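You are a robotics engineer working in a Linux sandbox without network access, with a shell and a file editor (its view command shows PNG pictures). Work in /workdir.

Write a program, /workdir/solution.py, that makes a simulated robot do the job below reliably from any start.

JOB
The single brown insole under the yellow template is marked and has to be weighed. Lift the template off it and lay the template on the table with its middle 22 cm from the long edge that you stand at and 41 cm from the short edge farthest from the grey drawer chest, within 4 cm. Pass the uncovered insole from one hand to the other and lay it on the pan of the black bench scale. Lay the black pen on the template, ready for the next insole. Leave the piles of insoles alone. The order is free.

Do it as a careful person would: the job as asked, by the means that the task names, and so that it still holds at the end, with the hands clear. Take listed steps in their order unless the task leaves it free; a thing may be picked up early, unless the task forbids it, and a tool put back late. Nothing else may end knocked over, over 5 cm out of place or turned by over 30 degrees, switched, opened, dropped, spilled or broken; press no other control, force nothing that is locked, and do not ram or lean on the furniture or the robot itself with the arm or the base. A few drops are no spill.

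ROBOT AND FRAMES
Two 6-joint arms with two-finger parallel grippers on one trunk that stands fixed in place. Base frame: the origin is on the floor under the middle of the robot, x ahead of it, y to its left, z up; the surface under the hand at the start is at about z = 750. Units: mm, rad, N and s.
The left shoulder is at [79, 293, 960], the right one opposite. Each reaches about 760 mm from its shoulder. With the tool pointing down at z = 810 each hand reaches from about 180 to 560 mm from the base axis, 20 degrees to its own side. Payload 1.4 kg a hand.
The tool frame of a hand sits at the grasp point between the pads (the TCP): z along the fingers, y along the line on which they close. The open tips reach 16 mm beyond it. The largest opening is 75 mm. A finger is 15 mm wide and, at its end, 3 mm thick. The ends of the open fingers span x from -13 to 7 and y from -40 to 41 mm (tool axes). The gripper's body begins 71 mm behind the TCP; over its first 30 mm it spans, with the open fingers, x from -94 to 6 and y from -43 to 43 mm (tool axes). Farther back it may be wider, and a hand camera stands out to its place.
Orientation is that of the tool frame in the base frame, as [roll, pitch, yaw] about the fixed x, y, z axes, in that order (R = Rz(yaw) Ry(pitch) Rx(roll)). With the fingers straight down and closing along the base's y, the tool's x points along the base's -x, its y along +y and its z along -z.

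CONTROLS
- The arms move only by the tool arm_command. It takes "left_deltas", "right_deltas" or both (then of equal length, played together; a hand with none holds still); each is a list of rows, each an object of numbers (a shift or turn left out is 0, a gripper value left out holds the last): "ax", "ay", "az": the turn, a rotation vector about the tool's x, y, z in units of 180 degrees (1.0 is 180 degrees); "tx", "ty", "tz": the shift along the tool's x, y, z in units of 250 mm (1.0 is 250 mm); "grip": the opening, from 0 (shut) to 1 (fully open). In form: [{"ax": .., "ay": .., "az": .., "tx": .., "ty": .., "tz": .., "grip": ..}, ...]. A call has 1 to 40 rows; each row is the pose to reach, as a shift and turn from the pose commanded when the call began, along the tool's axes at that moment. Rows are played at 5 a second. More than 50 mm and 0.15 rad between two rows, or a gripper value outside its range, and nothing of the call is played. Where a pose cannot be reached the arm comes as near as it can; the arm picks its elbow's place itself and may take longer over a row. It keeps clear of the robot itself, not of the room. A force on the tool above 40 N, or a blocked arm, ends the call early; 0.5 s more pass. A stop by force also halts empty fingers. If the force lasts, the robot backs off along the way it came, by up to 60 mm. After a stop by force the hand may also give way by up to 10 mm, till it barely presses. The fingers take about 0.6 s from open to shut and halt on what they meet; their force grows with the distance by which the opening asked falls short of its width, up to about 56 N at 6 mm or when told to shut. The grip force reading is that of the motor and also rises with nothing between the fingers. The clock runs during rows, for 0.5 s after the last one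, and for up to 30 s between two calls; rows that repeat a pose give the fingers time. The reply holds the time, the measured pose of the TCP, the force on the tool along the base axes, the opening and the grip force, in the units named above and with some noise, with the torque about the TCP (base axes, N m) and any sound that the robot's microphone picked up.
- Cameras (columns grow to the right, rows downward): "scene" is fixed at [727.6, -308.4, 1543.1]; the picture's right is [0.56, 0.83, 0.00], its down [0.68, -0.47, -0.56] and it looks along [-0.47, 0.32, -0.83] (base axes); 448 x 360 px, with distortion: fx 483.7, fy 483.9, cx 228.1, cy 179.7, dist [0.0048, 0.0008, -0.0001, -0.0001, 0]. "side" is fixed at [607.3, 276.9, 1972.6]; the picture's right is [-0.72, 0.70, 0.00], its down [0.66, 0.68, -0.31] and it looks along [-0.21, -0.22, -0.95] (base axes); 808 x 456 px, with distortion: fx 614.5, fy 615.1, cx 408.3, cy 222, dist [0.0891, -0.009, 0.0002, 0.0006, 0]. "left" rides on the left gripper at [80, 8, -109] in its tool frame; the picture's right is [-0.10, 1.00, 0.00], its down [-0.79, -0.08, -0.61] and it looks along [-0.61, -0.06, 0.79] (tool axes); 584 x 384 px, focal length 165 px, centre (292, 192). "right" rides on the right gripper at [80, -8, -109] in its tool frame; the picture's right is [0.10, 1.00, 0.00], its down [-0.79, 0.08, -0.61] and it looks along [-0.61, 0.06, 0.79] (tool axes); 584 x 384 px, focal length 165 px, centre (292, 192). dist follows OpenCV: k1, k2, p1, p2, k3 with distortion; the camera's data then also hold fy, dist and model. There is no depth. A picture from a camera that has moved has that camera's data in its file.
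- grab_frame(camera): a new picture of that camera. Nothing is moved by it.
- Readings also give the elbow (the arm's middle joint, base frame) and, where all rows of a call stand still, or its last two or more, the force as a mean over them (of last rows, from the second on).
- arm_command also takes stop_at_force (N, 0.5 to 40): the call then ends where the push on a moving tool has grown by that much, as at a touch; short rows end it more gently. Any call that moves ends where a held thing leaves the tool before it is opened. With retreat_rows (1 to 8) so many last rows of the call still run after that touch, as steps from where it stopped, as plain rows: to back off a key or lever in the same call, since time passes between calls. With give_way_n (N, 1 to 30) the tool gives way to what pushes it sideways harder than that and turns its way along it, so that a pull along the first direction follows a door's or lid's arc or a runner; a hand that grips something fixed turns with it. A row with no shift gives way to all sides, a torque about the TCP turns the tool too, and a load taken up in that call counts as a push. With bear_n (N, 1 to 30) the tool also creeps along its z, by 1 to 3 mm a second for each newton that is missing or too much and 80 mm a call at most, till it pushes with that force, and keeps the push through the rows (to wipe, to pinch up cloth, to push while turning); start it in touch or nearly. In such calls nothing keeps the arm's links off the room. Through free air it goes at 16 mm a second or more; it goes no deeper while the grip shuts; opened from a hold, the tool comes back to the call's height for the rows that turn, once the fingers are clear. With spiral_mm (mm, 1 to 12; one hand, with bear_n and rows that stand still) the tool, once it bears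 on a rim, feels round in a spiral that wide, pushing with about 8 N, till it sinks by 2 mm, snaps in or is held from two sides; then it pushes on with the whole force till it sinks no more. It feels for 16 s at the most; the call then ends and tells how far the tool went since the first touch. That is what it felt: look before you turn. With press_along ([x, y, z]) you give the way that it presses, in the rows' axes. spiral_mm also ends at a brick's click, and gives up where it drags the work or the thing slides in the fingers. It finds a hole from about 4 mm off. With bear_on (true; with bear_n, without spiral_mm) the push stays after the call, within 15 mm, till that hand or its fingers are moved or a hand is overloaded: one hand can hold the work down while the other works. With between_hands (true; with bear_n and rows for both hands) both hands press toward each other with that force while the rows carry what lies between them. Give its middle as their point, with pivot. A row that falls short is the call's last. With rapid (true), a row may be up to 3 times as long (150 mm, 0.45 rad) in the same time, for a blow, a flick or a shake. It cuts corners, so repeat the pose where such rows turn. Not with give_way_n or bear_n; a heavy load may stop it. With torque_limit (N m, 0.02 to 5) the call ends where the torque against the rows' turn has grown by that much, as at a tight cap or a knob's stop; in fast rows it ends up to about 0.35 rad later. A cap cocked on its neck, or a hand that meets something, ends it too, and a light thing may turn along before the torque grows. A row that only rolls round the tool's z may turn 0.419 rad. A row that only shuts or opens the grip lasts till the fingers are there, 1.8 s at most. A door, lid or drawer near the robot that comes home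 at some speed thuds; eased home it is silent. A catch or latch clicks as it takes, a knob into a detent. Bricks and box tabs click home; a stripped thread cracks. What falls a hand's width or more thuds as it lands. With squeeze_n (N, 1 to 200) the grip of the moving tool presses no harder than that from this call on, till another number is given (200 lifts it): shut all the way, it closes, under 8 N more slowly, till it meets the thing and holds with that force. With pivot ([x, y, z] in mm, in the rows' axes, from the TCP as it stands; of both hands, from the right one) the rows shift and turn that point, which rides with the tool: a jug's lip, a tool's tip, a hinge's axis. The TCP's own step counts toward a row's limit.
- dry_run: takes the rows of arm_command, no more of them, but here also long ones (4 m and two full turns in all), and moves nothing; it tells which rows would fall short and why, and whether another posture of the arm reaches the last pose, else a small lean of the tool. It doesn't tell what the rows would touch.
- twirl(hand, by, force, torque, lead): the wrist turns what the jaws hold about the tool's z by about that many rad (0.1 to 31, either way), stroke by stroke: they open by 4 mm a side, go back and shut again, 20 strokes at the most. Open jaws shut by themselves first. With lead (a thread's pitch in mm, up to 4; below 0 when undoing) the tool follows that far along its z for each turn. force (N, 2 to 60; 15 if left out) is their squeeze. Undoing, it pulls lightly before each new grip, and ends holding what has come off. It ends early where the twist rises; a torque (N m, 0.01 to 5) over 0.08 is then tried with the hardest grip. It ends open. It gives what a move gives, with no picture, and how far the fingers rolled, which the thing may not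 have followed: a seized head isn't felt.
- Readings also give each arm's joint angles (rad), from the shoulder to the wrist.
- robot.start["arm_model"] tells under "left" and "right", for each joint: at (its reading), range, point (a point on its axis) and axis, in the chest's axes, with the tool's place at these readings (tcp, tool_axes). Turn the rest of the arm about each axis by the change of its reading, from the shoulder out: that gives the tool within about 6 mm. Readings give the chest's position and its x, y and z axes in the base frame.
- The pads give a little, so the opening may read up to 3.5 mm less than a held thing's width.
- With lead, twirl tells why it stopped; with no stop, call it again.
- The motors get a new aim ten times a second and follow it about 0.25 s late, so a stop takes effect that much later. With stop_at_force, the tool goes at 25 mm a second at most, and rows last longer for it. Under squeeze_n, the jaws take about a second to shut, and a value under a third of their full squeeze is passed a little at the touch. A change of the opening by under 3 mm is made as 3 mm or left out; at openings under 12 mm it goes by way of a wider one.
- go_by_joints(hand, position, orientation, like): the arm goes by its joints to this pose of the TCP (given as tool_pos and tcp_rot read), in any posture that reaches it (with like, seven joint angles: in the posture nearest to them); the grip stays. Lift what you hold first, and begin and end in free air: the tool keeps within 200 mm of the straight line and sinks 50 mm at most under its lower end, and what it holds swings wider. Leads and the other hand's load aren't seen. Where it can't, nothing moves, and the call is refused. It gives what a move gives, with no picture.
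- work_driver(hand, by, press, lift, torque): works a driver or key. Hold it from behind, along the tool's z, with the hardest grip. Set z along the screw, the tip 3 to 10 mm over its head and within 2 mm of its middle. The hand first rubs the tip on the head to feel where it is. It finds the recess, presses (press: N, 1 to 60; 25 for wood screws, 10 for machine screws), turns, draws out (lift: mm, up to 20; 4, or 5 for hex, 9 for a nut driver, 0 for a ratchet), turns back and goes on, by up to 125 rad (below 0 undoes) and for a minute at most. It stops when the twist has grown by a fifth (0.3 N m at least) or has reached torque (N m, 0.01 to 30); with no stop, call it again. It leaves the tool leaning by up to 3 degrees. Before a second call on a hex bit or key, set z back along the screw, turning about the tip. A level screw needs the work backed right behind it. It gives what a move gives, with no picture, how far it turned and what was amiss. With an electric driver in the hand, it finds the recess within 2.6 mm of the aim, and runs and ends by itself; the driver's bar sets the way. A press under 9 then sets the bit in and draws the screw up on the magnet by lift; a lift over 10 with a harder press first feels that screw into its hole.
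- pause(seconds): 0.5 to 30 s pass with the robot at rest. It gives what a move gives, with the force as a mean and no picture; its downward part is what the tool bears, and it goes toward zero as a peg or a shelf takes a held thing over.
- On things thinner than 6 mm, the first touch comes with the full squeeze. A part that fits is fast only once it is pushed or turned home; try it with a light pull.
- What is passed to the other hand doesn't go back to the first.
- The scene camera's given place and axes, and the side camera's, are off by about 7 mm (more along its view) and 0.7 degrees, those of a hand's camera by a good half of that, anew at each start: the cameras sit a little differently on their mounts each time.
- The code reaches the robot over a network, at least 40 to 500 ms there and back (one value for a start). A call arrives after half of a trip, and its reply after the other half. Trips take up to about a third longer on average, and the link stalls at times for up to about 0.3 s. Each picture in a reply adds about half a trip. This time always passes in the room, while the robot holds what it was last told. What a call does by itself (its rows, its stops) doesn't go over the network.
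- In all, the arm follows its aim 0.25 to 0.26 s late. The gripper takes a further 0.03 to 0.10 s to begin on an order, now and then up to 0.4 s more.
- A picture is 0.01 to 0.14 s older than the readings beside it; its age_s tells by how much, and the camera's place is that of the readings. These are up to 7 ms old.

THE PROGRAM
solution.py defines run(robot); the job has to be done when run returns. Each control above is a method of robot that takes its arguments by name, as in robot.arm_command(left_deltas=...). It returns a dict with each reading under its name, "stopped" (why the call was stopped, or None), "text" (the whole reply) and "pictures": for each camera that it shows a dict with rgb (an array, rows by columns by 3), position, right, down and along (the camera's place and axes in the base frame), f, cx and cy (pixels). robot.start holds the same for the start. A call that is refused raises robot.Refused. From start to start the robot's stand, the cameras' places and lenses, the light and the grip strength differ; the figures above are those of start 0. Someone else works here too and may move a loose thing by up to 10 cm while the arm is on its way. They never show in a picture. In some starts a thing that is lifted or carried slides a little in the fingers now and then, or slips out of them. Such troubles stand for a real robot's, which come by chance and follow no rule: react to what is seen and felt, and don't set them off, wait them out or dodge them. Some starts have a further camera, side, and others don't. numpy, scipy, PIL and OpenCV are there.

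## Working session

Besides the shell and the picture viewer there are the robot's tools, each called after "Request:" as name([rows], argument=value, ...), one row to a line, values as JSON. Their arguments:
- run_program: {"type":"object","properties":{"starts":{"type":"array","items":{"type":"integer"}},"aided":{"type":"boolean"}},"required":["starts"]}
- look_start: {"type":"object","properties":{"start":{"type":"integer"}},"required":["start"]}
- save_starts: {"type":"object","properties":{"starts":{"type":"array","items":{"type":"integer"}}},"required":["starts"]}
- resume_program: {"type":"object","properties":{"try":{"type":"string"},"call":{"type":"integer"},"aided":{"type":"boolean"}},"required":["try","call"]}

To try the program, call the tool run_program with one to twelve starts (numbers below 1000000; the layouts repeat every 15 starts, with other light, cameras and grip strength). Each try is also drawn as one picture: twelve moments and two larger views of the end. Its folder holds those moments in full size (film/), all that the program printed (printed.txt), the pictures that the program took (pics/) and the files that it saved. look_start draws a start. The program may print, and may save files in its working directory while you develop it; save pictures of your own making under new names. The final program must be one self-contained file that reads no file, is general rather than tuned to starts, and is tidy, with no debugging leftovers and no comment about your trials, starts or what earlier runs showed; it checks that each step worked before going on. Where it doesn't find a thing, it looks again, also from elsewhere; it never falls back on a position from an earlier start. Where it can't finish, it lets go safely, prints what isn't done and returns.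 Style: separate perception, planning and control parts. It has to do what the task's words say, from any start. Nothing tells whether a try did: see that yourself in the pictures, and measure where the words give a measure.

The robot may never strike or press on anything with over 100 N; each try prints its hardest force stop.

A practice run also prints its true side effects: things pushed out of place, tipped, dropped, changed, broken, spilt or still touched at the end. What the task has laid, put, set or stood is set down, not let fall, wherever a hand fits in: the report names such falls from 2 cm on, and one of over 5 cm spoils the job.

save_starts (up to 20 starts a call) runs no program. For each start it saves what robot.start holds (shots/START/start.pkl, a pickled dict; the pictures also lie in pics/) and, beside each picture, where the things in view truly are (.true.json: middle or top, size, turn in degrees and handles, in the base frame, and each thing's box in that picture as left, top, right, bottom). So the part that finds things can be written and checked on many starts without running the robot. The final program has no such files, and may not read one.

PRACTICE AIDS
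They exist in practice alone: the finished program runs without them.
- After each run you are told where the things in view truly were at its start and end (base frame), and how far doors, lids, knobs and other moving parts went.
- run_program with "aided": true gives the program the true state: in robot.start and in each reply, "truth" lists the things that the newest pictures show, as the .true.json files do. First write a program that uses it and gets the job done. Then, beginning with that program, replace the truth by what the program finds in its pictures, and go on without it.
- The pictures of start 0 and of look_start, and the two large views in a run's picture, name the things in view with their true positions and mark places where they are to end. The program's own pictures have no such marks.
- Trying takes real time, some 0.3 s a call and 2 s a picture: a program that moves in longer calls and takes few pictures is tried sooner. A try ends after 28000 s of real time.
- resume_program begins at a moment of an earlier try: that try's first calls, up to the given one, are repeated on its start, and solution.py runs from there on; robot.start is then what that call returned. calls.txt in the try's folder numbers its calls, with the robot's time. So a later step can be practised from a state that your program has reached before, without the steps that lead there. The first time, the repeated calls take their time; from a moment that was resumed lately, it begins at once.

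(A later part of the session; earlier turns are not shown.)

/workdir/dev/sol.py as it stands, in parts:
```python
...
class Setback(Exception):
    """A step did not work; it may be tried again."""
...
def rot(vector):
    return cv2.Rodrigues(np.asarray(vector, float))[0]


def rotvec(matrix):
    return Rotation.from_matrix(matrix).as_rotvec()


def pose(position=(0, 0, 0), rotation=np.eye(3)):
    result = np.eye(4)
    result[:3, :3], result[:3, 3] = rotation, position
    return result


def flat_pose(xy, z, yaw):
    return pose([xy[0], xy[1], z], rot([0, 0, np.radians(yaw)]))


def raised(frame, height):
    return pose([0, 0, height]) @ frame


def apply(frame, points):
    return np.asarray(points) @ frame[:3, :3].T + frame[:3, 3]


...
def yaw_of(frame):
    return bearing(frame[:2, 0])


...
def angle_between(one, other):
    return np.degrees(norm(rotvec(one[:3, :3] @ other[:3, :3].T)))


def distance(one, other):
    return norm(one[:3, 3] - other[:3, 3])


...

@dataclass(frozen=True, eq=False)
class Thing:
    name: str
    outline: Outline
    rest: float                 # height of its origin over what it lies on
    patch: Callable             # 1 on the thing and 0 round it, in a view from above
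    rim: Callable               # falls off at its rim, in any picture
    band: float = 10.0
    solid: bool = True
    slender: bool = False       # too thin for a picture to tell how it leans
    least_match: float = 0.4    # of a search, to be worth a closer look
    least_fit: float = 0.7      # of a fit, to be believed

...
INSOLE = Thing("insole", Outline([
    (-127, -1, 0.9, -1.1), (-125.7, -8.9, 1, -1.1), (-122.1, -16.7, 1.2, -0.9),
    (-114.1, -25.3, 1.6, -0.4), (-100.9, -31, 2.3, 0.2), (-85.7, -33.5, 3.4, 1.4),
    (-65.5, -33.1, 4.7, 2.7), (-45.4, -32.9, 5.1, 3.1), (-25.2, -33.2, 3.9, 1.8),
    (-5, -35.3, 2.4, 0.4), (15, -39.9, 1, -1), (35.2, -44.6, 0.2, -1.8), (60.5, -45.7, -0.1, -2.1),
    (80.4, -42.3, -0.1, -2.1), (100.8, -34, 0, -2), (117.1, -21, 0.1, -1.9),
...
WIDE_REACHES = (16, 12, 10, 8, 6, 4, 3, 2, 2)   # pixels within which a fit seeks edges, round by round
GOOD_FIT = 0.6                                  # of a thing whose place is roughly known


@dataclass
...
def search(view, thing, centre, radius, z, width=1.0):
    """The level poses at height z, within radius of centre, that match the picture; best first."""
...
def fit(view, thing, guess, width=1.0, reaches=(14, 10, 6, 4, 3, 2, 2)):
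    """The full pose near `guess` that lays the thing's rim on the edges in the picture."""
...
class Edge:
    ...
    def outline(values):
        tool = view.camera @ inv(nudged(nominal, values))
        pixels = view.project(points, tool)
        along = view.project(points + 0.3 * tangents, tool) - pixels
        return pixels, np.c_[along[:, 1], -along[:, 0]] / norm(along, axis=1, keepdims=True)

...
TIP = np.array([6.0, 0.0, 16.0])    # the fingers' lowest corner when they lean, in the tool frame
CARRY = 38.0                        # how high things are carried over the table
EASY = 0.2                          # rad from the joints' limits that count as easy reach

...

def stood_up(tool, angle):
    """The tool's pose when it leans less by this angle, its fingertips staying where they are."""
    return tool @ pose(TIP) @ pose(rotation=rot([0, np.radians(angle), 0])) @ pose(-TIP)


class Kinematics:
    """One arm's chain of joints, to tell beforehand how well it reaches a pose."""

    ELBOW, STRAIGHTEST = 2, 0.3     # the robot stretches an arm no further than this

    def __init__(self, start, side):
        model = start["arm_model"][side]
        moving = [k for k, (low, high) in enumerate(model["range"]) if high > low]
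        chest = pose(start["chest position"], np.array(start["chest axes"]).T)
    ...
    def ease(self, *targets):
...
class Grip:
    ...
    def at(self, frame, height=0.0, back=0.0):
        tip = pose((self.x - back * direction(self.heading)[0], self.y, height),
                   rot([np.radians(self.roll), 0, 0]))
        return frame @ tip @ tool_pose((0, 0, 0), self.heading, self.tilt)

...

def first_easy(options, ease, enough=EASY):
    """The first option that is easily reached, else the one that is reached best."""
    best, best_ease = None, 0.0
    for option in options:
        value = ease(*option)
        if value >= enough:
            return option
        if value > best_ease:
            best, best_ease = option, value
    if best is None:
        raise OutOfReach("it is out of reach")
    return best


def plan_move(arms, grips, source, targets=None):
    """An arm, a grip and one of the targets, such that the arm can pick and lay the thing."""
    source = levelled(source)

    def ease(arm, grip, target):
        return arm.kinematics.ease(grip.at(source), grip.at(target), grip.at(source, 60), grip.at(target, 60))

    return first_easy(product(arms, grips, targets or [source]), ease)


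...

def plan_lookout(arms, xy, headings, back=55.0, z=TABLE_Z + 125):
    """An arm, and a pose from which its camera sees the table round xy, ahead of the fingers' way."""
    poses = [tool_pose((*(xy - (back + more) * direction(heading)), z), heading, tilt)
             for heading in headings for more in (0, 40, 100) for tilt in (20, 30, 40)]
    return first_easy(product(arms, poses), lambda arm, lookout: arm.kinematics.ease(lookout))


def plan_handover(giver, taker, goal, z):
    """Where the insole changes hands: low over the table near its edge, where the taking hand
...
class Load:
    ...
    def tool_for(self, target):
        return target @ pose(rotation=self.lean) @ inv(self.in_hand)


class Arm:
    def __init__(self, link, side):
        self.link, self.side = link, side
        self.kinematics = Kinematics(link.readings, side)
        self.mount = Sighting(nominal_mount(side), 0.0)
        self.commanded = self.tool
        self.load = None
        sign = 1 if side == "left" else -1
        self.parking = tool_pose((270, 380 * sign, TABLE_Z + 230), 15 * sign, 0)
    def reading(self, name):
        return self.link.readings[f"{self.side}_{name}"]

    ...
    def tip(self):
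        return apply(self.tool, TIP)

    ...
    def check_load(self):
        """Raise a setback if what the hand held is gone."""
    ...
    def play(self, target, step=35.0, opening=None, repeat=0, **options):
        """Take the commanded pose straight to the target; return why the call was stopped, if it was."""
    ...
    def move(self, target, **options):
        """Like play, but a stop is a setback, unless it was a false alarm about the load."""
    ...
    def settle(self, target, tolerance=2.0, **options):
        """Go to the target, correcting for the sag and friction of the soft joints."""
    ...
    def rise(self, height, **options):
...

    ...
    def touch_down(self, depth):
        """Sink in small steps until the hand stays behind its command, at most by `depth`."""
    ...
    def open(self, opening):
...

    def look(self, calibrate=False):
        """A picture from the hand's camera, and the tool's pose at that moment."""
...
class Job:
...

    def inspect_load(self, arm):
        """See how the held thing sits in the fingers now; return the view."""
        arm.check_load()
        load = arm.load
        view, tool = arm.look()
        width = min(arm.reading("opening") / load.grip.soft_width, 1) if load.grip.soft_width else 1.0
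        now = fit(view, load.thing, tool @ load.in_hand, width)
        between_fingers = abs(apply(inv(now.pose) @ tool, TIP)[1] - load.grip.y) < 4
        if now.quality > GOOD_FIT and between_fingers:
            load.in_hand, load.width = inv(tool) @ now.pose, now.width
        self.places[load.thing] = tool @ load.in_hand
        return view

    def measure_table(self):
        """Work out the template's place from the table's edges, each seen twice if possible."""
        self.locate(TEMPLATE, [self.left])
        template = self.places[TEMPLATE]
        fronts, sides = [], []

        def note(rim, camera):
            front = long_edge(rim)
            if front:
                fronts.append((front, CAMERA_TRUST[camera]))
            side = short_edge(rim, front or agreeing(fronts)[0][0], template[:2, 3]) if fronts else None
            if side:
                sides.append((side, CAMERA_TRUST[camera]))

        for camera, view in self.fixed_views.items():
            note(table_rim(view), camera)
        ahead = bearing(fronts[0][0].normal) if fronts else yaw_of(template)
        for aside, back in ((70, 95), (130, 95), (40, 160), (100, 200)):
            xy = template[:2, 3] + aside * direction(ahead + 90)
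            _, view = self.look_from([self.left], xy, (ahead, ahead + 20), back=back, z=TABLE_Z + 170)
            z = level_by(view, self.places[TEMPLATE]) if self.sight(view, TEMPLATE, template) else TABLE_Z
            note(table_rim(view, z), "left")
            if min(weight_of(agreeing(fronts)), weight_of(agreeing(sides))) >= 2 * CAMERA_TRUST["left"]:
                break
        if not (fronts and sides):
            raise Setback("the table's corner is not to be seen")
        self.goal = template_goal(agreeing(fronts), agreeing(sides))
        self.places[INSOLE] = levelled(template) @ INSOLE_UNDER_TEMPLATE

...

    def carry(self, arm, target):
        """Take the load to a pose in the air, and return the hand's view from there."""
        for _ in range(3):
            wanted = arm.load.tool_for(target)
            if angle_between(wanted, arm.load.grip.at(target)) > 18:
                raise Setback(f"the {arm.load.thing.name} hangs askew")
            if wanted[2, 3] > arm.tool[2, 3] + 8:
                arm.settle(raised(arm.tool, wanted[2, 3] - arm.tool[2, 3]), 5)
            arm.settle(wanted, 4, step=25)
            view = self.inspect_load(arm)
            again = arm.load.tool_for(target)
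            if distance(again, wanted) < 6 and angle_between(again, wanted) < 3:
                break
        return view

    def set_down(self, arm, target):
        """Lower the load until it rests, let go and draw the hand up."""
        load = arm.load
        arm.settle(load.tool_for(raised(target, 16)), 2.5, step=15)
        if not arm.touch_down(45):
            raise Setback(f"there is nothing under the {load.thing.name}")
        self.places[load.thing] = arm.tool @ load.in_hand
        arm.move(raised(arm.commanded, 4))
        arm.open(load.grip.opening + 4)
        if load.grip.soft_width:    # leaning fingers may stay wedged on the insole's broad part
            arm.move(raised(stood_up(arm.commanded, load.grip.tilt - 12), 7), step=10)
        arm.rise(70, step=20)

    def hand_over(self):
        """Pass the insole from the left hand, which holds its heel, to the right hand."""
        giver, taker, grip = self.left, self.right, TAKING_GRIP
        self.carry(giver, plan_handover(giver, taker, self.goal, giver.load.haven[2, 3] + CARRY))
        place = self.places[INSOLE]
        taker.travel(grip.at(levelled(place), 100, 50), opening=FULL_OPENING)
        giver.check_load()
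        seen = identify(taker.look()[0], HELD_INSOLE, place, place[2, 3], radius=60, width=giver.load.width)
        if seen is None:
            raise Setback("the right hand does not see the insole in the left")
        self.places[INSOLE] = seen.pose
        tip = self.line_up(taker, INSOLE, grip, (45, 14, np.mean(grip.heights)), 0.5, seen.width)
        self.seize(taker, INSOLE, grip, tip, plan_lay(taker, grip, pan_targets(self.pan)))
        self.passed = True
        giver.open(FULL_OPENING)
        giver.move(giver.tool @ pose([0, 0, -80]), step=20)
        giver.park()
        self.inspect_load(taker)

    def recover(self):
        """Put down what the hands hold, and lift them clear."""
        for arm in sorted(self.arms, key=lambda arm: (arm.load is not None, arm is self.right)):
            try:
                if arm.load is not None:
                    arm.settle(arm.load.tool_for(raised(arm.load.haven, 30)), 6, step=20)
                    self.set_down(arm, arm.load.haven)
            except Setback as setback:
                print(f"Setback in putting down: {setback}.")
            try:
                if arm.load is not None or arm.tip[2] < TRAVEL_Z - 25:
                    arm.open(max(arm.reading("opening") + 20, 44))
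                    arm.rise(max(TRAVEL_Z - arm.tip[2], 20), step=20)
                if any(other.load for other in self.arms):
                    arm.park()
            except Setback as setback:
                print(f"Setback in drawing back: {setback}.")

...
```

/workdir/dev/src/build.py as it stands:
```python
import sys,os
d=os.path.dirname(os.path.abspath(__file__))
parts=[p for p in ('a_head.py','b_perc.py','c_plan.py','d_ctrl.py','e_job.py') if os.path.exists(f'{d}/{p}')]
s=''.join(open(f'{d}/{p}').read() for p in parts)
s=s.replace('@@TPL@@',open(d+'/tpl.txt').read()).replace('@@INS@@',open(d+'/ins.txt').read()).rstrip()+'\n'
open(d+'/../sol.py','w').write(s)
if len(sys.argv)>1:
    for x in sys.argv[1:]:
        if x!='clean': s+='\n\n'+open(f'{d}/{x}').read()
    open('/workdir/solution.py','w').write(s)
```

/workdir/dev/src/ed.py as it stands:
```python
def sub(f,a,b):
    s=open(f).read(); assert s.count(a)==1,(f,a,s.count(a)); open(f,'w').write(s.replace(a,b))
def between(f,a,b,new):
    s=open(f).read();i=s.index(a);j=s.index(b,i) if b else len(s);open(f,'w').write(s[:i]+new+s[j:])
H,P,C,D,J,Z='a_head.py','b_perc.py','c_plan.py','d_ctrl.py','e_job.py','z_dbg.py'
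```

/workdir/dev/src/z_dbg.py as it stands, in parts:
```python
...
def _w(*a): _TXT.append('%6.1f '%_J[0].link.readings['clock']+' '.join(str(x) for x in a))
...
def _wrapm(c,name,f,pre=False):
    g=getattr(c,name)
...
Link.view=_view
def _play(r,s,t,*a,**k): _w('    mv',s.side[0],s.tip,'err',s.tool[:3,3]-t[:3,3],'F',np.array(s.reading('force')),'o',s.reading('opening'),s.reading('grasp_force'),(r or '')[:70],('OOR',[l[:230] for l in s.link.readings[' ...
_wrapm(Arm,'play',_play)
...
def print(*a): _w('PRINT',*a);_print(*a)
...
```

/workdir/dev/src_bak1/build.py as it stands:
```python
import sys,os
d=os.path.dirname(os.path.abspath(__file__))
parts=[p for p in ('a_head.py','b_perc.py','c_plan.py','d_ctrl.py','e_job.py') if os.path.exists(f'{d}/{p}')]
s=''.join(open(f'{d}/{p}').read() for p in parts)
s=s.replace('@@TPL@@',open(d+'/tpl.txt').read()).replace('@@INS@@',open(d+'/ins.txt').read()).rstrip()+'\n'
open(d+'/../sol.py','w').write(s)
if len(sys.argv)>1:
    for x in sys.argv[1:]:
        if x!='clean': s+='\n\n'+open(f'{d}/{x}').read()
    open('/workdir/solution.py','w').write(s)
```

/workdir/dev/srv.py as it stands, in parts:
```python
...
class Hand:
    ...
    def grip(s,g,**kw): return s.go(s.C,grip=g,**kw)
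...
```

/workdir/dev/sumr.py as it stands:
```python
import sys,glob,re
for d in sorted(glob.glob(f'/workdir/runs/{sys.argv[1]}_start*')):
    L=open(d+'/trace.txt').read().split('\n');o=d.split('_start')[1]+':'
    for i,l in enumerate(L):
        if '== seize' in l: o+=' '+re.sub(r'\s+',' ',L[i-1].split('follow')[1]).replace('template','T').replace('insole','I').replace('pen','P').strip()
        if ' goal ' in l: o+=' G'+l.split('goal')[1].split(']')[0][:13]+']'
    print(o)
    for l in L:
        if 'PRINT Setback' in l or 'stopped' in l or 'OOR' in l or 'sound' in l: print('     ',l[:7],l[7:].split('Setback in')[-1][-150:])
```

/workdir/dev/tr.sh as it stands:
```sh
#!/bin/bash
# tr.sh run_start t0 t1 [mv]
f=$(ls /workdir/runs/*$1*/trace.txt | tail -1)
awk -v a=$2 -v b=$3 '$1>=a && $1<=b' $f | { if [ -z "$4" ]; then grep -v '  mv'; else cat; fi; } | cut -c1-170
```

View /workdir/runs/035_start2/film.png

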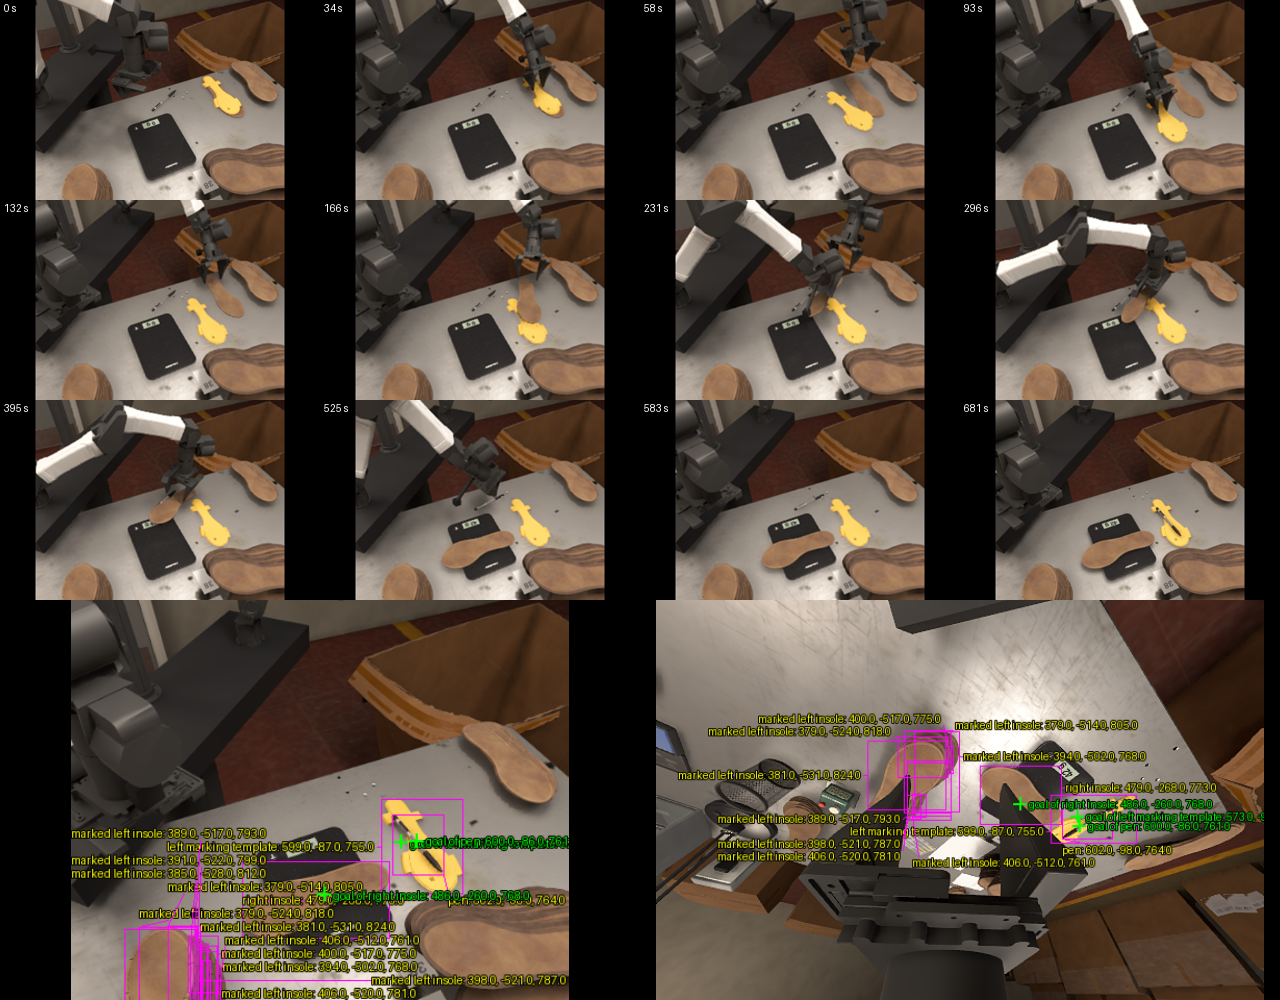

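```bash
cd /workdir/dev; ./tr.sh 035_start2 275 316 1 | cut -c1-140;  ./tr.sh 035_start2 354 400 1 | cut -c1-140; python3 vp.py 035_start2 3 1.4 140 0 444 300 53 54 55 63 64 65; grep -h " load insole" ../runs/035_start[01349]/trace.txt | cut -c1-90
```

```text
 275.4     mv r [494.1 -16.3 757.2] err [ 1.9  1.4 13.5] F [-4.8 -2.2  4.1] o 74.6 0.1   
 275.4 touch True [494.1 -16.3 757.2]
 275.4   fit 53 insole 1.00 w1.00 [491.1 -42.1 764.7] [  -5.9   -4.4 -101.7]
 275.4  follow insole [-26.2  -1.7  -5.9]
 275.4 == seize
 280.4     mv r [495.7 -16.1 757.1] err [ 3.4  1.5 13.4] F [-0.5 -0.4  4.3] o 48.4 12.4   
 282.2     mv r [492.7 -18.6 782.6] err [ -2.6  -2.3 -12.5] F [ 2.   2.  -2.1] o 52.1 1.7   
 285.3     mv r [495.3 -15.9 795.3] err [ -2.8  -2.2 -12.3] F [ 0.1 -0.4 -2.2] o 48.4 11.6   
 285.3   fit 54 insole 0.74 w0.77 [490.9 -36.  793. ] [  -1.5    8.1 -102.9]
 285.3  load insole [-20.3  -1.   -0.5] [ -4.6 -12.1   0.7] 48.4 11.6
 285.3 == carry
 285.3 PRINT Setback in passing the insole from hand to hand onto the scale: the insole hangs askew.
 285.3 == recover
 287.1     mv r [495.1 -20.7 805.5] err [-2.4 -1.5  0.5] F [-3.8 -1.7  0.7] o 48.2 11.5   
 289.4     mv r [499.6 -19.1 805.2] err [ 2.3  0.7 13. ] F [2.3 0.4 0.1] o 48.4 11.3   
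 291.5     mv r [501.  -18.5 810.8] err [ 8.6  3.9 22.3] F [-3.  -2.3  2.1] o 48.2 11.4   
 293.7     mv r [483.7 -29.3 779. ] err [-4.3 -4.3 -2.5] F [-3.3 -3.3  1.2] o 48.2 11.6   
 295.8     mv r [489.8 -26.  789.9] err [-3.9 -4.1 -1.5] F [-3.  -1.7  0.3] o 48.2 11.3   
 295.8 == set_down
 297.9     mv r [487.3 -27.2 782.1] err [-2.9 -2.9  8. ] F [-0.4 -0.3 -0.2] o 48.2 11.2   
 300.0     mv r [498.3 -21.8 800.7] err [ 4.  -0.2 22.5] F [-1.6 -1.5  1.4] o 48.2 11.7   
 302.3     mv r [473.6 -35.7 750.1] err [-15.5 -11.5 -18.2] F [ 4.8  2.3 -3.3] o 48.2 11.5   
 304.7     mv r [500.5 -19.1 791.5] err [-1.4 -2.7  2.7] F [-2.9 -2.1  1.9] o 48.2 11.9   
 307.4     mv r [487.5 -27.1 765. ] err [-1.3 -2.6 -3.2] F [1.2 0.2 2.1] o 46.9 11.4   
 307.4 PRINT Setback in putting down: the right hand does not get to its place.
 308.8     mv r [484.  -28.7 762.9] err [2.1 0.9 3.4] F [-0.1 -0.4  0.5] o 66.9 0.0   
 311.2     mv r [479.8 -31.2 785.8] err [ -4.1  -2.4 -74.2] F [-1.  -1.  -1.1] o 66.9 0.0   
 311.2 == pick_insole
 313.5     mv r [478.1 -33.4 796. ] err [ -1.7  -2.1 -64. ] F [ 1.9  1.1 -0.4] o 66.9 0.1   
 315.0     mv r [481.4 -84.4 875.7] err [2.4 5.  0.7] F [3.  0.8 0.2] o 74.8 0.0   
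 315.0   mount 0.75 [-3.5  3.1  3.6]
 315.0   search 55 insole 0.54 [524.9  66. ] 63; 0.41 [508.9  18. ] 60;
 315.0   fit 55 insole 0.49 w1.00 [515.   34.9 758.1] [-4.5 -6.6 64.9]
 315.0   fit 55 insole 0.48 w1.00 [514.3  32.  760.8] [-5.3 -6.  65.4]
 315.0   fit 55 insole 0.88 w1.00 [510.  -40.9 813.3] [   2.1   -1.9 -103.7]
 354.9     mv r [ 489.8 -244.6  799.9] err [-2.4  1.5 -4.2] F [ 3.  -0.1 -1.8] o 48.4 11.6   
 354.9   fit 64 insole 0.90 w0.75 [ 478.3 -258.2  801.4] [  -1.    15.4 -135.7]
 354.9  load insole [-16.   -1.2  -6. ] [ -2.3 -21.4   0.3] 48.4 11.6
 354.9 PRINT Setback in passing the insole from hand to hand onto the scale: the insole hangs askew.
 354.9 == recover
 358.4     mv r [471.7 -52.8 795.7] err [0.1 1.  3.8] F [-11.1  -7.1  -0.9] o 48.4 12.3   
 359.5     mv r [469.8 -53.1 786.7] err [1.  0.4 2.8] F [-3.2 -2.5  0.2] o 48.4 12.3   
 359.5 == set_down
 360.6     mv r [472.2 -51.2 777.8] err [4.2 1.5 6.8] F [0.8 0.2 1.1] o 48.4 11.9   
 361.6     mv r [465.9 -53.7 768.1] err [1.5 0.4 1.1] F [ 3.4  1.7 -0.3] o 48.4 12.0   
 362.8     mv r [467.3 -53.8 767.8] err [ 0.  -0.9 -4.9] F [10.   6.3 -2.1] o 48.4 12.1   
 363.9     mv r [465.9 -53.7 769.1] err [-2.7 -2.1 -9.6] F [-1.8 -1.2 -1.4] o 48.4 12.3   
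 365.1     mv r [468.6 -51.8 773.9] err [-2.9 -1.5 -9.5] F [-5.6 -4.4 -1.8] o 48.4 12.0   
 366.1     mv r [469.2 -51.9 774. ] err [-2.3 -1.6 -6.9] F [3.  1.5 0.1] o 48.4 12.3   
 367.2     mv r [470.8 -50.6 773.5] err [-0.9 -0.3 -4.9] F [10.   6.4 -0.9] o 48.4 12.1   
 368.3     mv r [471.7 -50.4 772.6] err [-0.  -0.2 -3.2] F [ 4.7  1.9 -0.2] o 48.4 11.7   
 369.3     mv r [471.8 -50.2 771.4] err [ 0.1  0.  -1.9] F [4.7 2.5 0.1] o 48.4 12.5   
 370.3     mv r [470.7 -50.1 768.4] err [-1.   0.1 -2.4] F [ 3.2  2.  -0.6] o 48.4 12.5   
 371.5     mv r [471.5 -50.  766.7] err [-0.3  0.2 -1.6] F [ 9.9  5.8 -0.9] o 48.4 12.1   
 372.6     mv r [471.7 -49.4 765.2] err [-0.1  0.7 -0.6] F [ 2.4  1.8 -0.1] o 48.4 11.8   
 373.7     mv r [472.1 -49.5 764.5] err [0.3 0.6 1.2] F [-1.3 -1.1  0.3] o 48.4 11.9   
 374.8     mv r [473.2 -48.9 763.1] err [1.3 1.2 2.3] F [-1.3 -0.8  1.3] o 48.4 11.9   
 375.9     mv r [474.  -48.2 763.1] err [2.  1.8 4.8] F [ 1.  -0.5  1.1] o 48.4 11.7   
 377.0     mv r [474.7 -47.5 761.5] err [2.6 2.5 5.7] F [ 0.  -0.2  1. ] o 48.4 12.2   
 378.0     mv r [474.4 -48.1 759. ] err [2.4 1.9 5.7] F [-0.4  0.2  1. ] o 48.4 11.7   
 379.1     mv r [474.4 -48.2 757.6] err [2.4 1.8 6.8] F [-8.7 -5.3  1.1] o 48.4 11.8   
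 380.1     mv r [474.3 -48.1 757.4] err [2.3 1.9 9.1] F [-0.9 -0.5  1.6] o 48.4 12.0   
 381.3     mv r [473.9 -47.7 755.4] err [1.9 2.3 9.6] F [-5.  -2.8  2.8] o 48.4 12.0   
 382.4     mv r [474.1 -47.9 754.2] err [ 2.1  2.1 10.9] F [-1.2 -0.6  3.2] o 48.4 12.8   
 383.4     mv r [474.  -47.9 754.2] err [ 2.   2.1 13.4] F [-1.3 -1.4  4.2] o 48.4 11.9   
 384.5     mv r [474.  -48.1 754.1] err [ 2.   1.9 15.8] F [5.1 3.3 5.6] o 48.4 12.5   
 384.5 touch True [474.  -48.1 754.1]
 385.5     mv r [474.  -47.9 754.3] err [ 2.   2.1 12. ] F [3.6 2.6 4.7] o 48.4 12.8   
 386.9     mv r [474.6 -48.3 751.3] err [2.5 1.7 9. ] F [1.2 0.6 3.1] o 75.0 0.0   
 389.2     mv r [465.7 -54.9 740.8] err [-6.4 -7.  -7.3] F [-5.2 -2.9  1.6] o 75.0 0.1   
 391.7     mv r [455.3 -62.  771.1] err [ -9.8  -6.7 -40. ] F [ 3.6  2.5 -3.6] o 75.0 0.0   
 393.0     mv r [460.4 -59.  777.3] err [-0.7 -0.8 -3. ] F [ 3.8  1.8 -1.5] o 75.0 0.1   
 395.4     mv r [457.  -62.  791.3] err [ -3.3  -2.9 -68.7] F [-4.1 -2.4  0.5] o 75.0 0.0   
 395.4 == pick_insole
 397.5     mv r [453.4 -64.  797.2] err [ -3.6  -2.  -62.9] F [-0.7 -0.8 -0.5] o 75.0 0.1   
 399.4     mv r [ 451.3 -123.2  861.6] err [ -7.7  -5.6 -13.4] F [-1.1 -0.5 -4.4] o 75.0 0.0   
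 399.4   mount 0.79 [-3.4  3.1  3.8]
 399.4   search 65 insole 0.58 [467.7 -19.7] 60; 0.44 [495.7  22.3] -111; 0.44 [453.7 -67.7] -111;
 399.4   fit 65 insole 0.47 w1.00 [465.9   3.8 732.5] [-11.9  -4.5  59.3]
 399.4   fit 65 insole 0.87 w1.00 [468.5 -61.6 782. ] [   4.2   -3.3 -109.4]
 399.4   fit 65 insole 0.87 w1.00 [468.5 -61.6 782. ] [   4.2   -3.3 -109.4]
 399.4   fit 65 insole 0.87 w1.00 [468.5 -61.6 782. ] [   4.2   -3.3 -109.4]
 112.3  load insole [-83.9  -0.5  -1.6] [ 1.4 -7.5 -1.4] 45.3 16.1
 115.2  load insole [-83.9  -0.5  -1.6] [ 1.4 -7.5 -1.4] 44.6 14.3
 138.4  load insole [-9.9 -1.6 -5.9] [ 1.4 -2.1  0.6] 49.0 20.5
 180.2  load insole [-23.2  -0.9  -8.8] [-7.2 -1.7 -0.1] 49.0 13.1
 183.9  load insole [-24.3  -0.8  -8.3] [-2.3 -3.7  0.1] 48.0 14.7
 185.6  load insole [-23.3  -0.7  -7.4] [-2.4 -3.8  0.3] 48.0 14.4
 203.3  load insole [-85.9  -0.3  -1.9] [ 1.9  2.  -1.4] 42.8 15.0
 245.6  load insole [-86.5  -0.3  -2. ] [ 2.   1.2 -1.5] 42.8 14.6
 250.6  load insole [-83.6  -0.7  -3.1] [ 3.5  0.6 -2.6] 42.8 13.9
 275.4  load insole [-7.4 -1.2 -7.8] [-1.6 -2.6  1.2] 47.3 22.4
 361.8  load insole [-26.3  -3.   -0.7] [-0.5 -0.2 -0.1] 45.9 14.0
 366.9  load insole [-20.5  -0.5   3.4] [-1.1 -1.3 -0.4] 45.9 14.4
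 370.3  load insole [-19.9  -0.4   3.7] [-1.3 -1.5 -0.3] 45.9 14.5
 125.0  load insole [-82.5  -0.7  -1.3] [ 0.6  0.9 -0.2] 45.3 14.7
 128.2  load insole [-82.9  -0.7  -1.3] [-0.6  0.5 -0.1] 45.3 14.4
 154.7  load insole [-10.   -1.   -6.1] [-0.2 -1.8  0.1] 50.8 21.0
 205.2  load insole [-28.6  -3.2  -7.5] [ 5.9 -2.3  0.7] 48.4 14.9
 208.0  load insole [-27.2  -0.8  -9. ] [-0.7 -1.2  0.3] 48.4 14.5
 210.2  load insole [-27.2  -0.9  -9. ] [-0.6 -1.3  0.4] 48.4 14.1
 174.2  load insole [-85.6  -0.3  -2.1] [ 2.6  1.1 -0.7] 42.5 14.7
 178.8  load insole [-85.9  -0.6  -2.4] [ 0.6  1.1 -0.4] 42.5 14.7
 205.3  load insole [-8.9 -2.3 -3.9] [ 1.5 -2.8  1.5] 46.9 21.1
 293.4  load insole [-20.   -0.7  -5.6] [-11.1  -3.4  -2. ] 46.9 14.4
 298.4  load insole [-20.   -0.8  -5.9] [-9.8 -3.7 -2. ] 46.9 14.6
 136.1  load insole [-83.6  -0.7  -2. ] [ 1.2  2.  -0.3] 44.6 14.2
 140.1  load insole [-83.   -0.8  -2.6] [ 0.9  2.  -0.4] 44.6 14.8
 173.5  load insole [-9.5 -2.4 -4.2] [ 1.6 -2.   0.3] 51.0 21.4
 229.3  load insole [-24.1  -0.2   1.4] [-3.  -0.4 -0.7] 47.2 14.5
 231.7  load insole [-23.1  -0.8   2. ] [-1.1 -0.2 -0.5] 47.2 14.4
```

View /workdir/dev/out/t.png

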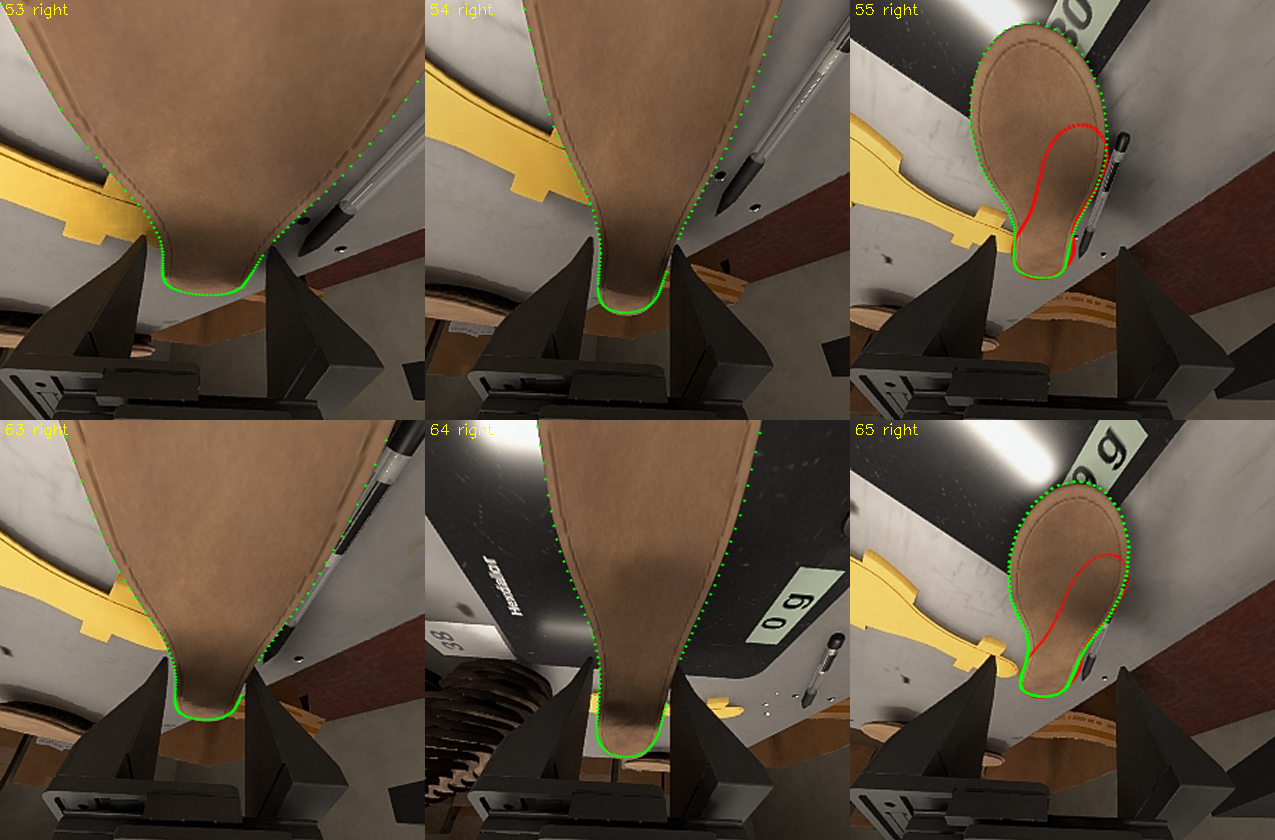

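```bash
cd /workdir/dev; cat > t29.py <<'E'
import glob,re,sys
n=0;tot=0
for d in sorted(sum((glob.glob(f'/workdir/runs/{r}_start*') for r in sys.argv[1:]),[])):
    L=open(d+'/trace.txt').read().split('\n');held={};ev=[];tot+=1;pend=False;last={}
    for l in L:
        if '== seize' in l: pend=True
        if 'touch True' in l or 'PRINT' in l or 'DROPPED' in l: held={}
        m=re.search(r'mv (\w) .* o ([\d.]+) ([\d.]+)(.*)',l)
        if m:
            s,o,f=m[1],float(m[2]),float(m[3])
            if pend: held[s]=(o,f);pend=False
            elif s in held:
                if o>74: held.pop(s)
                elif f<0.5*held[s][1] or 'left the' in m[4] or 'stopped' in m[4]: ev.append(f'{l[:6].strip()}{s} o{o}({held[s][0]}) f{f}{"!" if m[4].strip() else ""}')
        m=re.search(r' load (\w+) \[(.*?)\] \[(.*?)\]',l)
        if m:
            a=[float(x) for x in m[3].split()]
            if max(map(abs,a))>7: ev.append(f'{l[:6].strip()} {m[1]} rot {a}')
    if ev: print(d[-13:],*ev,sep=' | ')
print(tot)
E
python3 t29.py 014 015 023 029 033 034 035 | cut -c1-330
```

```text
/014_start104 | 35.2l o17.2(33.9) f0.0!
/023_start112 | 112.0 insole rot [6.3, -8.3, -3.4] | 114.6 insole rot [6.3, -8.3, -3.4]
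/023_start113 | 141.4 insole rot [-6.3, -11.1, -1.0] | 142.5 insole rot [-6.3, -11.1, -1.0]
029_start1044 | 90.2 insole rot [-6.3, 5.0, 14.7] | 92.1 insole rot [-6.3, 5.0, 14.7] | 139.2 insole rot [-7.1, -8.9, -6.6] | 140.6 insole rot [-7.1, -8.9, -6.6]
029_start1071 | 117.3 insole rot [-8.2, -9.0, -2.8] | 119.6 insole rot [-4.8, -8.0, -1.5]
033_start1088 | 139.1 insole rot [3.0, -9.2, 2.5] | 140.5 insole rot [3.0, -9.2, 2.5]
/034_start125 | 201.5l o50.4(48.6) f4.8 | 207.1 insole rot [-6.7, -0.3, 7.1] | 210.0 insole rot [-6.7, -0.3, 7.1]
/034_start127 | 41.5l o64.0(64.0) f0.0
/034_start128 | 160.7 insole rot [0.2, -10.4, 3.0] | 166.1 insole rot [2.3, -10.0, 3.4]
ns/035_start0 | 31.5l o54.2(34.1) f0.1 | 34.5l o0.0(34.1) f9.5 | 112.3 insole rot [1.4, -7.5, -1.4] | 115.2 insole rot [1.4, -7.5, -1.4] | 180.2 insole rot [-7.2, -1.7, -0.1] | 235.7l o43.7(8.7) f0.2
ns/035_start1 | 44.7l o54.0(34.0) f0.1 | 47.9l o0.0(34.0) f10.0 | 436.7l o43.5(8.5) f0.1 | 440.7l o0.4(8.5) f0.1
ns/035_start2 | 48.2l o53.9(34.1) f0.0 | 51.5l o0.0(34.1) f12.4 | 196.5 insole rot [2.7, 9.4, -0.9] | 202.5 insole rot [4.6, 7.3, -1.9] | 282.2r o52.1(48.4) f1.7 | 285.3 insole rot [-4.6, -12.1, 0.7] | 354.9 insole rot [-2.3, -21.4, 0.3] | 525.0r o43.6(8.6) f0.1
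ns/035_start3 | 37.8l o53.9(34.1) f0.0 | 40.8l o0.0(34.1) f10.9 | 260.3l o43.7(8.7) f0.2
ns/035_start4 | 58.6l o54.1(34.0) f0.1 | 62.0l o0.0(34.0) f3.6 | 293.4 insole rot [-11.1, -3.4, -2.0] | 298.4 insole rot [-9.8, -3.7, -2.0] | 362.7l o43.5(8.5) f0.0
ns/035_start9 | 41.1l o54.0(34.0) f0.1 | 44.3l o0.0(34.0) f11.0 | 288.9l o43.5(8.6) f0.0
54
```

```bash
cd /workdir/dev/src; cat > /tmp/e.py <<'E'
from ed import *
sub(C,"EASY = 0.2 ","MOST_TILT = 49.0                    # beyond this a hand's camera comes too near the table\nEASY = 0.2 ")
between(C,"def stood_up(","class Kinematics:",'''def pivoted(tool, turn):
    """The tool's pose after a turn about its fingertips, in its own axes; +y stands it up."""
    return tool @ pose(TIP) @ pose(rotation=rot(turn)) @ pose(-TIP)


''')
between(D,"@dataclass\nclass Load:","class Arm:","")
sub(C,'''def first_easy(''','''@dataclass
class Load:
    """What a hand holds."""
    thing: Thing
    grip: Grip
    in_hand: np.ndarray         # its pose in the tool frame
    lean: np.ndarray            # how it seemed to lean while it was level: the arm's own error
    haven: np.ndarray           # where to put it down if the step fails
    width: float = 1.0


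def first_easy(''')
sub(C,'''def plan_lookout(''','''def plan_hold(arm, target):
    """The tool's pose that brings its load to the target. A load that has turned in the fingers is
    righted as far as the arm and its camera allow, and raised by what it then still hangs down."""
    load, target = arm.load, target @ pose(rotation=arm.load.lean)
    exact = target @ inv(load.in_hand)
    plain = pivoted(exact, rotvec((inv(exact) @ load.grip.at(target))[:3, :3]))
    least = [-0.3, np.radians(load.grip.tilt - MOST_TILT), -0.3]
    righting = np.clip(rotvec((inv(plain) @ exact)[:3, :3]), least, 0.3)
    tool = first_reached(arm, [pivoted(plain, righting), pivoted(plain, righting / 2), plain])
    rim = load.thing.outline.upper
    return raised(tool, max((apply(target, rim) - apply(tool @ load.in_hand, rim))[:, 2]))


def plan_release(arm, grip):
    """The pose to which the open hand stands up, lest its leaning fingers stay wedged on the insole."""
    turns = np.radians(grip.tilt - 12) * np.outer((1, 0.5, 0), (0, 1, 0))
    return first_reached(arm, [raised(pivoted(arm.commanded, turn), 7) for turn in turns])


def plan_lookout(''')
sub(C,'''def plan_move(''','''def first_reached(arm, tools):
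    """The first of these poses that the arm reaches and can rise from, else the last."""
    return next((tool for tool in tools if arm.kinematics.ease(tool, raised(tool, 60)) > EASY / 3), tools[-1])


def plan_move(''')
between(J,"    def inspect_load(","    def measure_table(",'''    def inspect_load(self, arm):
        """See how the held thing sits in the fingers now, where it may have swung; return the view."""
        arm.check_load()
        load = arm.load
        view, tool = arm.look()
        width = min(arm.reading("opening") / load.grip.soft_width, 1) if load.grip.soft_width else 1.0
        best = GOOD_FIT
        for swing in (0, 0.3, -0.3):
            now = fit(view, load.thing, pivoted(tool, (0, swing, 0)) @ load.in_hand, width)
            between_fingers = abs(apply(inv(now.pose) @ tool, TIP)[1] - load.grip.y) < 4
            if between_fingers and now.quality > best:
                best, in_hand, load.width = now.quality, inv(tool) @ now.pose, now.width
        self.places[load.thing] = tool @ load.in_hand
        return view

''')
between(J,"        best = GOOD_FIT\n","        self.places[load.thing] = tool @",'''        for swing, least_fit in ((0, GOOD_FIT), (0.3, SURE_FIT), (-0.3, SURE_FIT)):
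            now = fit(view, load.thing, pivoted(tool, (0, swing, 0)) @ load.in_hand, width)
            between_fingers = abs(apply(inv(now.pose) @ tool, TIP)[1] - load.grip.y) < 4
            if between_fingers and now.quality > least_fit:
                load.in_hand, load.width = inv(tool) @ now.pose, now.width
                break
''')
sub(P,"GOOD_FIT = 0.6                                  # of a thing whose place is roughly known\n","GOOD_FIT = 0.6                                  # of a thing whose place is roughly known\nSURE_FIT = 0.75\n")
between(J,"    def carry(","    def hand_over(",'''    def carry(self, arm, target):
        """Take the load to a pose in the air, and return the hand's view from there."""
        place = self.places[arm.load.thing]
        start = plan_hold(arm, flat_pose(place[:2, 3], max(place[2, 3], target[2, 3]), yaw_of(place)))
        if start[2, 3] > arm.tool[2, 3] + 8 or angle_between(start, arm.tool) > 7:
            arm.settle(start, 5)
        for _ in range(3):
            wanted = plan_hold(arm, target)
            arm.settle(wanted, 4, step=25)
            view = self.inspect_load(arm)
            again = plan_hold(arm, target)
            if distance(again, wanted) < 6 and angle_between(again, wanted) < 3:
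                break
        return view

    def set_down(self, arm, target):
        """Lower the load until it rests, let go and draw the hand up."""
        load = arm.load
        arm.settle(plan_hold(arm, raised(target, 16)), 2.5, step=15)
        if not arm.touch_down(arm.tip[2] - target[2, 3] + 35):
            raise Setback(f"there is nothing under the {load.thing.name}")
        self.places[load.thing] = arm.tool @ load.in_hand
        arm.move(raised(arm.commanded, 4))
        arm.open(load.grip.opening + 4)
        if load.grip.soft_width:
            arm.move(plan_release(arm, load.grip), step=10)
        arm.rise(70, step=20)

''')
sub(J,'''        self.carry(giver, plan_handover(giver, taker, self.goal, giver.load.haven[2, 3] + CARRY))
        place = self.places[INSOLE]
''','''        spot = plan_handover(giver, taker, self.goal, giver.load.haven[2, 3] + CARRY)
        self.carry(giver, spot)
        place = self.places[INSOLE]
        if angle_between(place, spot) > 16:
            raise Setback("the insole hangs askew")
''')
sub(J,"arm.settle(arm.load.tool_for(raised(arm.load.haven, 30)), 6, step=20)","arm.settle(plan_hold(arm, raised(arm.load.haven, 30)), 6, step=20)")
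sub(Z,"""def _play(r,s,t,*a,**k): _w(""","""_wrapm(Arm,'stay',lambda s:_w('    STAY',s.side,[l[:200] for l in s.link.readings['text'].split('\\n') if 'out of reach' in l],np.array(s.reading('joint angles')).round(2).tolist()),True)
def _play(r,s,t,*a,**k): _w(""")
E
PYTHONPATH=. python3 /tmp/e.py; grep -n "tool_for\|stood_up" *.py; python3 build.py z_dbg.py; sed -i "s/ or 'OOR' in l/ or 'STAY' in l/" ../sumr.py
cat > x_swing.py <<'E'
_SW={}
_carry0=Job.carry
def _carry(self,arm,target):
    key=(arm.load.thing.name,arm.side if arm.load.thing is INSOLE else '')
    if _SW.pop(key,None):
        g=arm.load.grip;o=arm.reading('opening');n=0
        view,tool=arm.look();before=arm.load.in_hand
        # loosen the grip until the load swings
        for sq in _SQ[key]:
            arm.play(arm.commanded,opening=0,repeat=3,squeeze_n=sq)
        arm.play(arm.commanded,opening=0,repeat=3,squeeze_n=g.squeeze)
        _w('LOOSENED',key)
    return _carry0(self,arm,target)
Job.carry=_carry
_SQ={('template',''):(1,),('insole','left'):(1.5,),('insole','right'):(1,),('pen',''):(1,)}
_run2=run
def run(robot):
    for key in _SQ: _SW[key]=1
    _run2(robot)
E
python3 build.py z_dbg.py x_swing.py
```

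```text
(no output)
```

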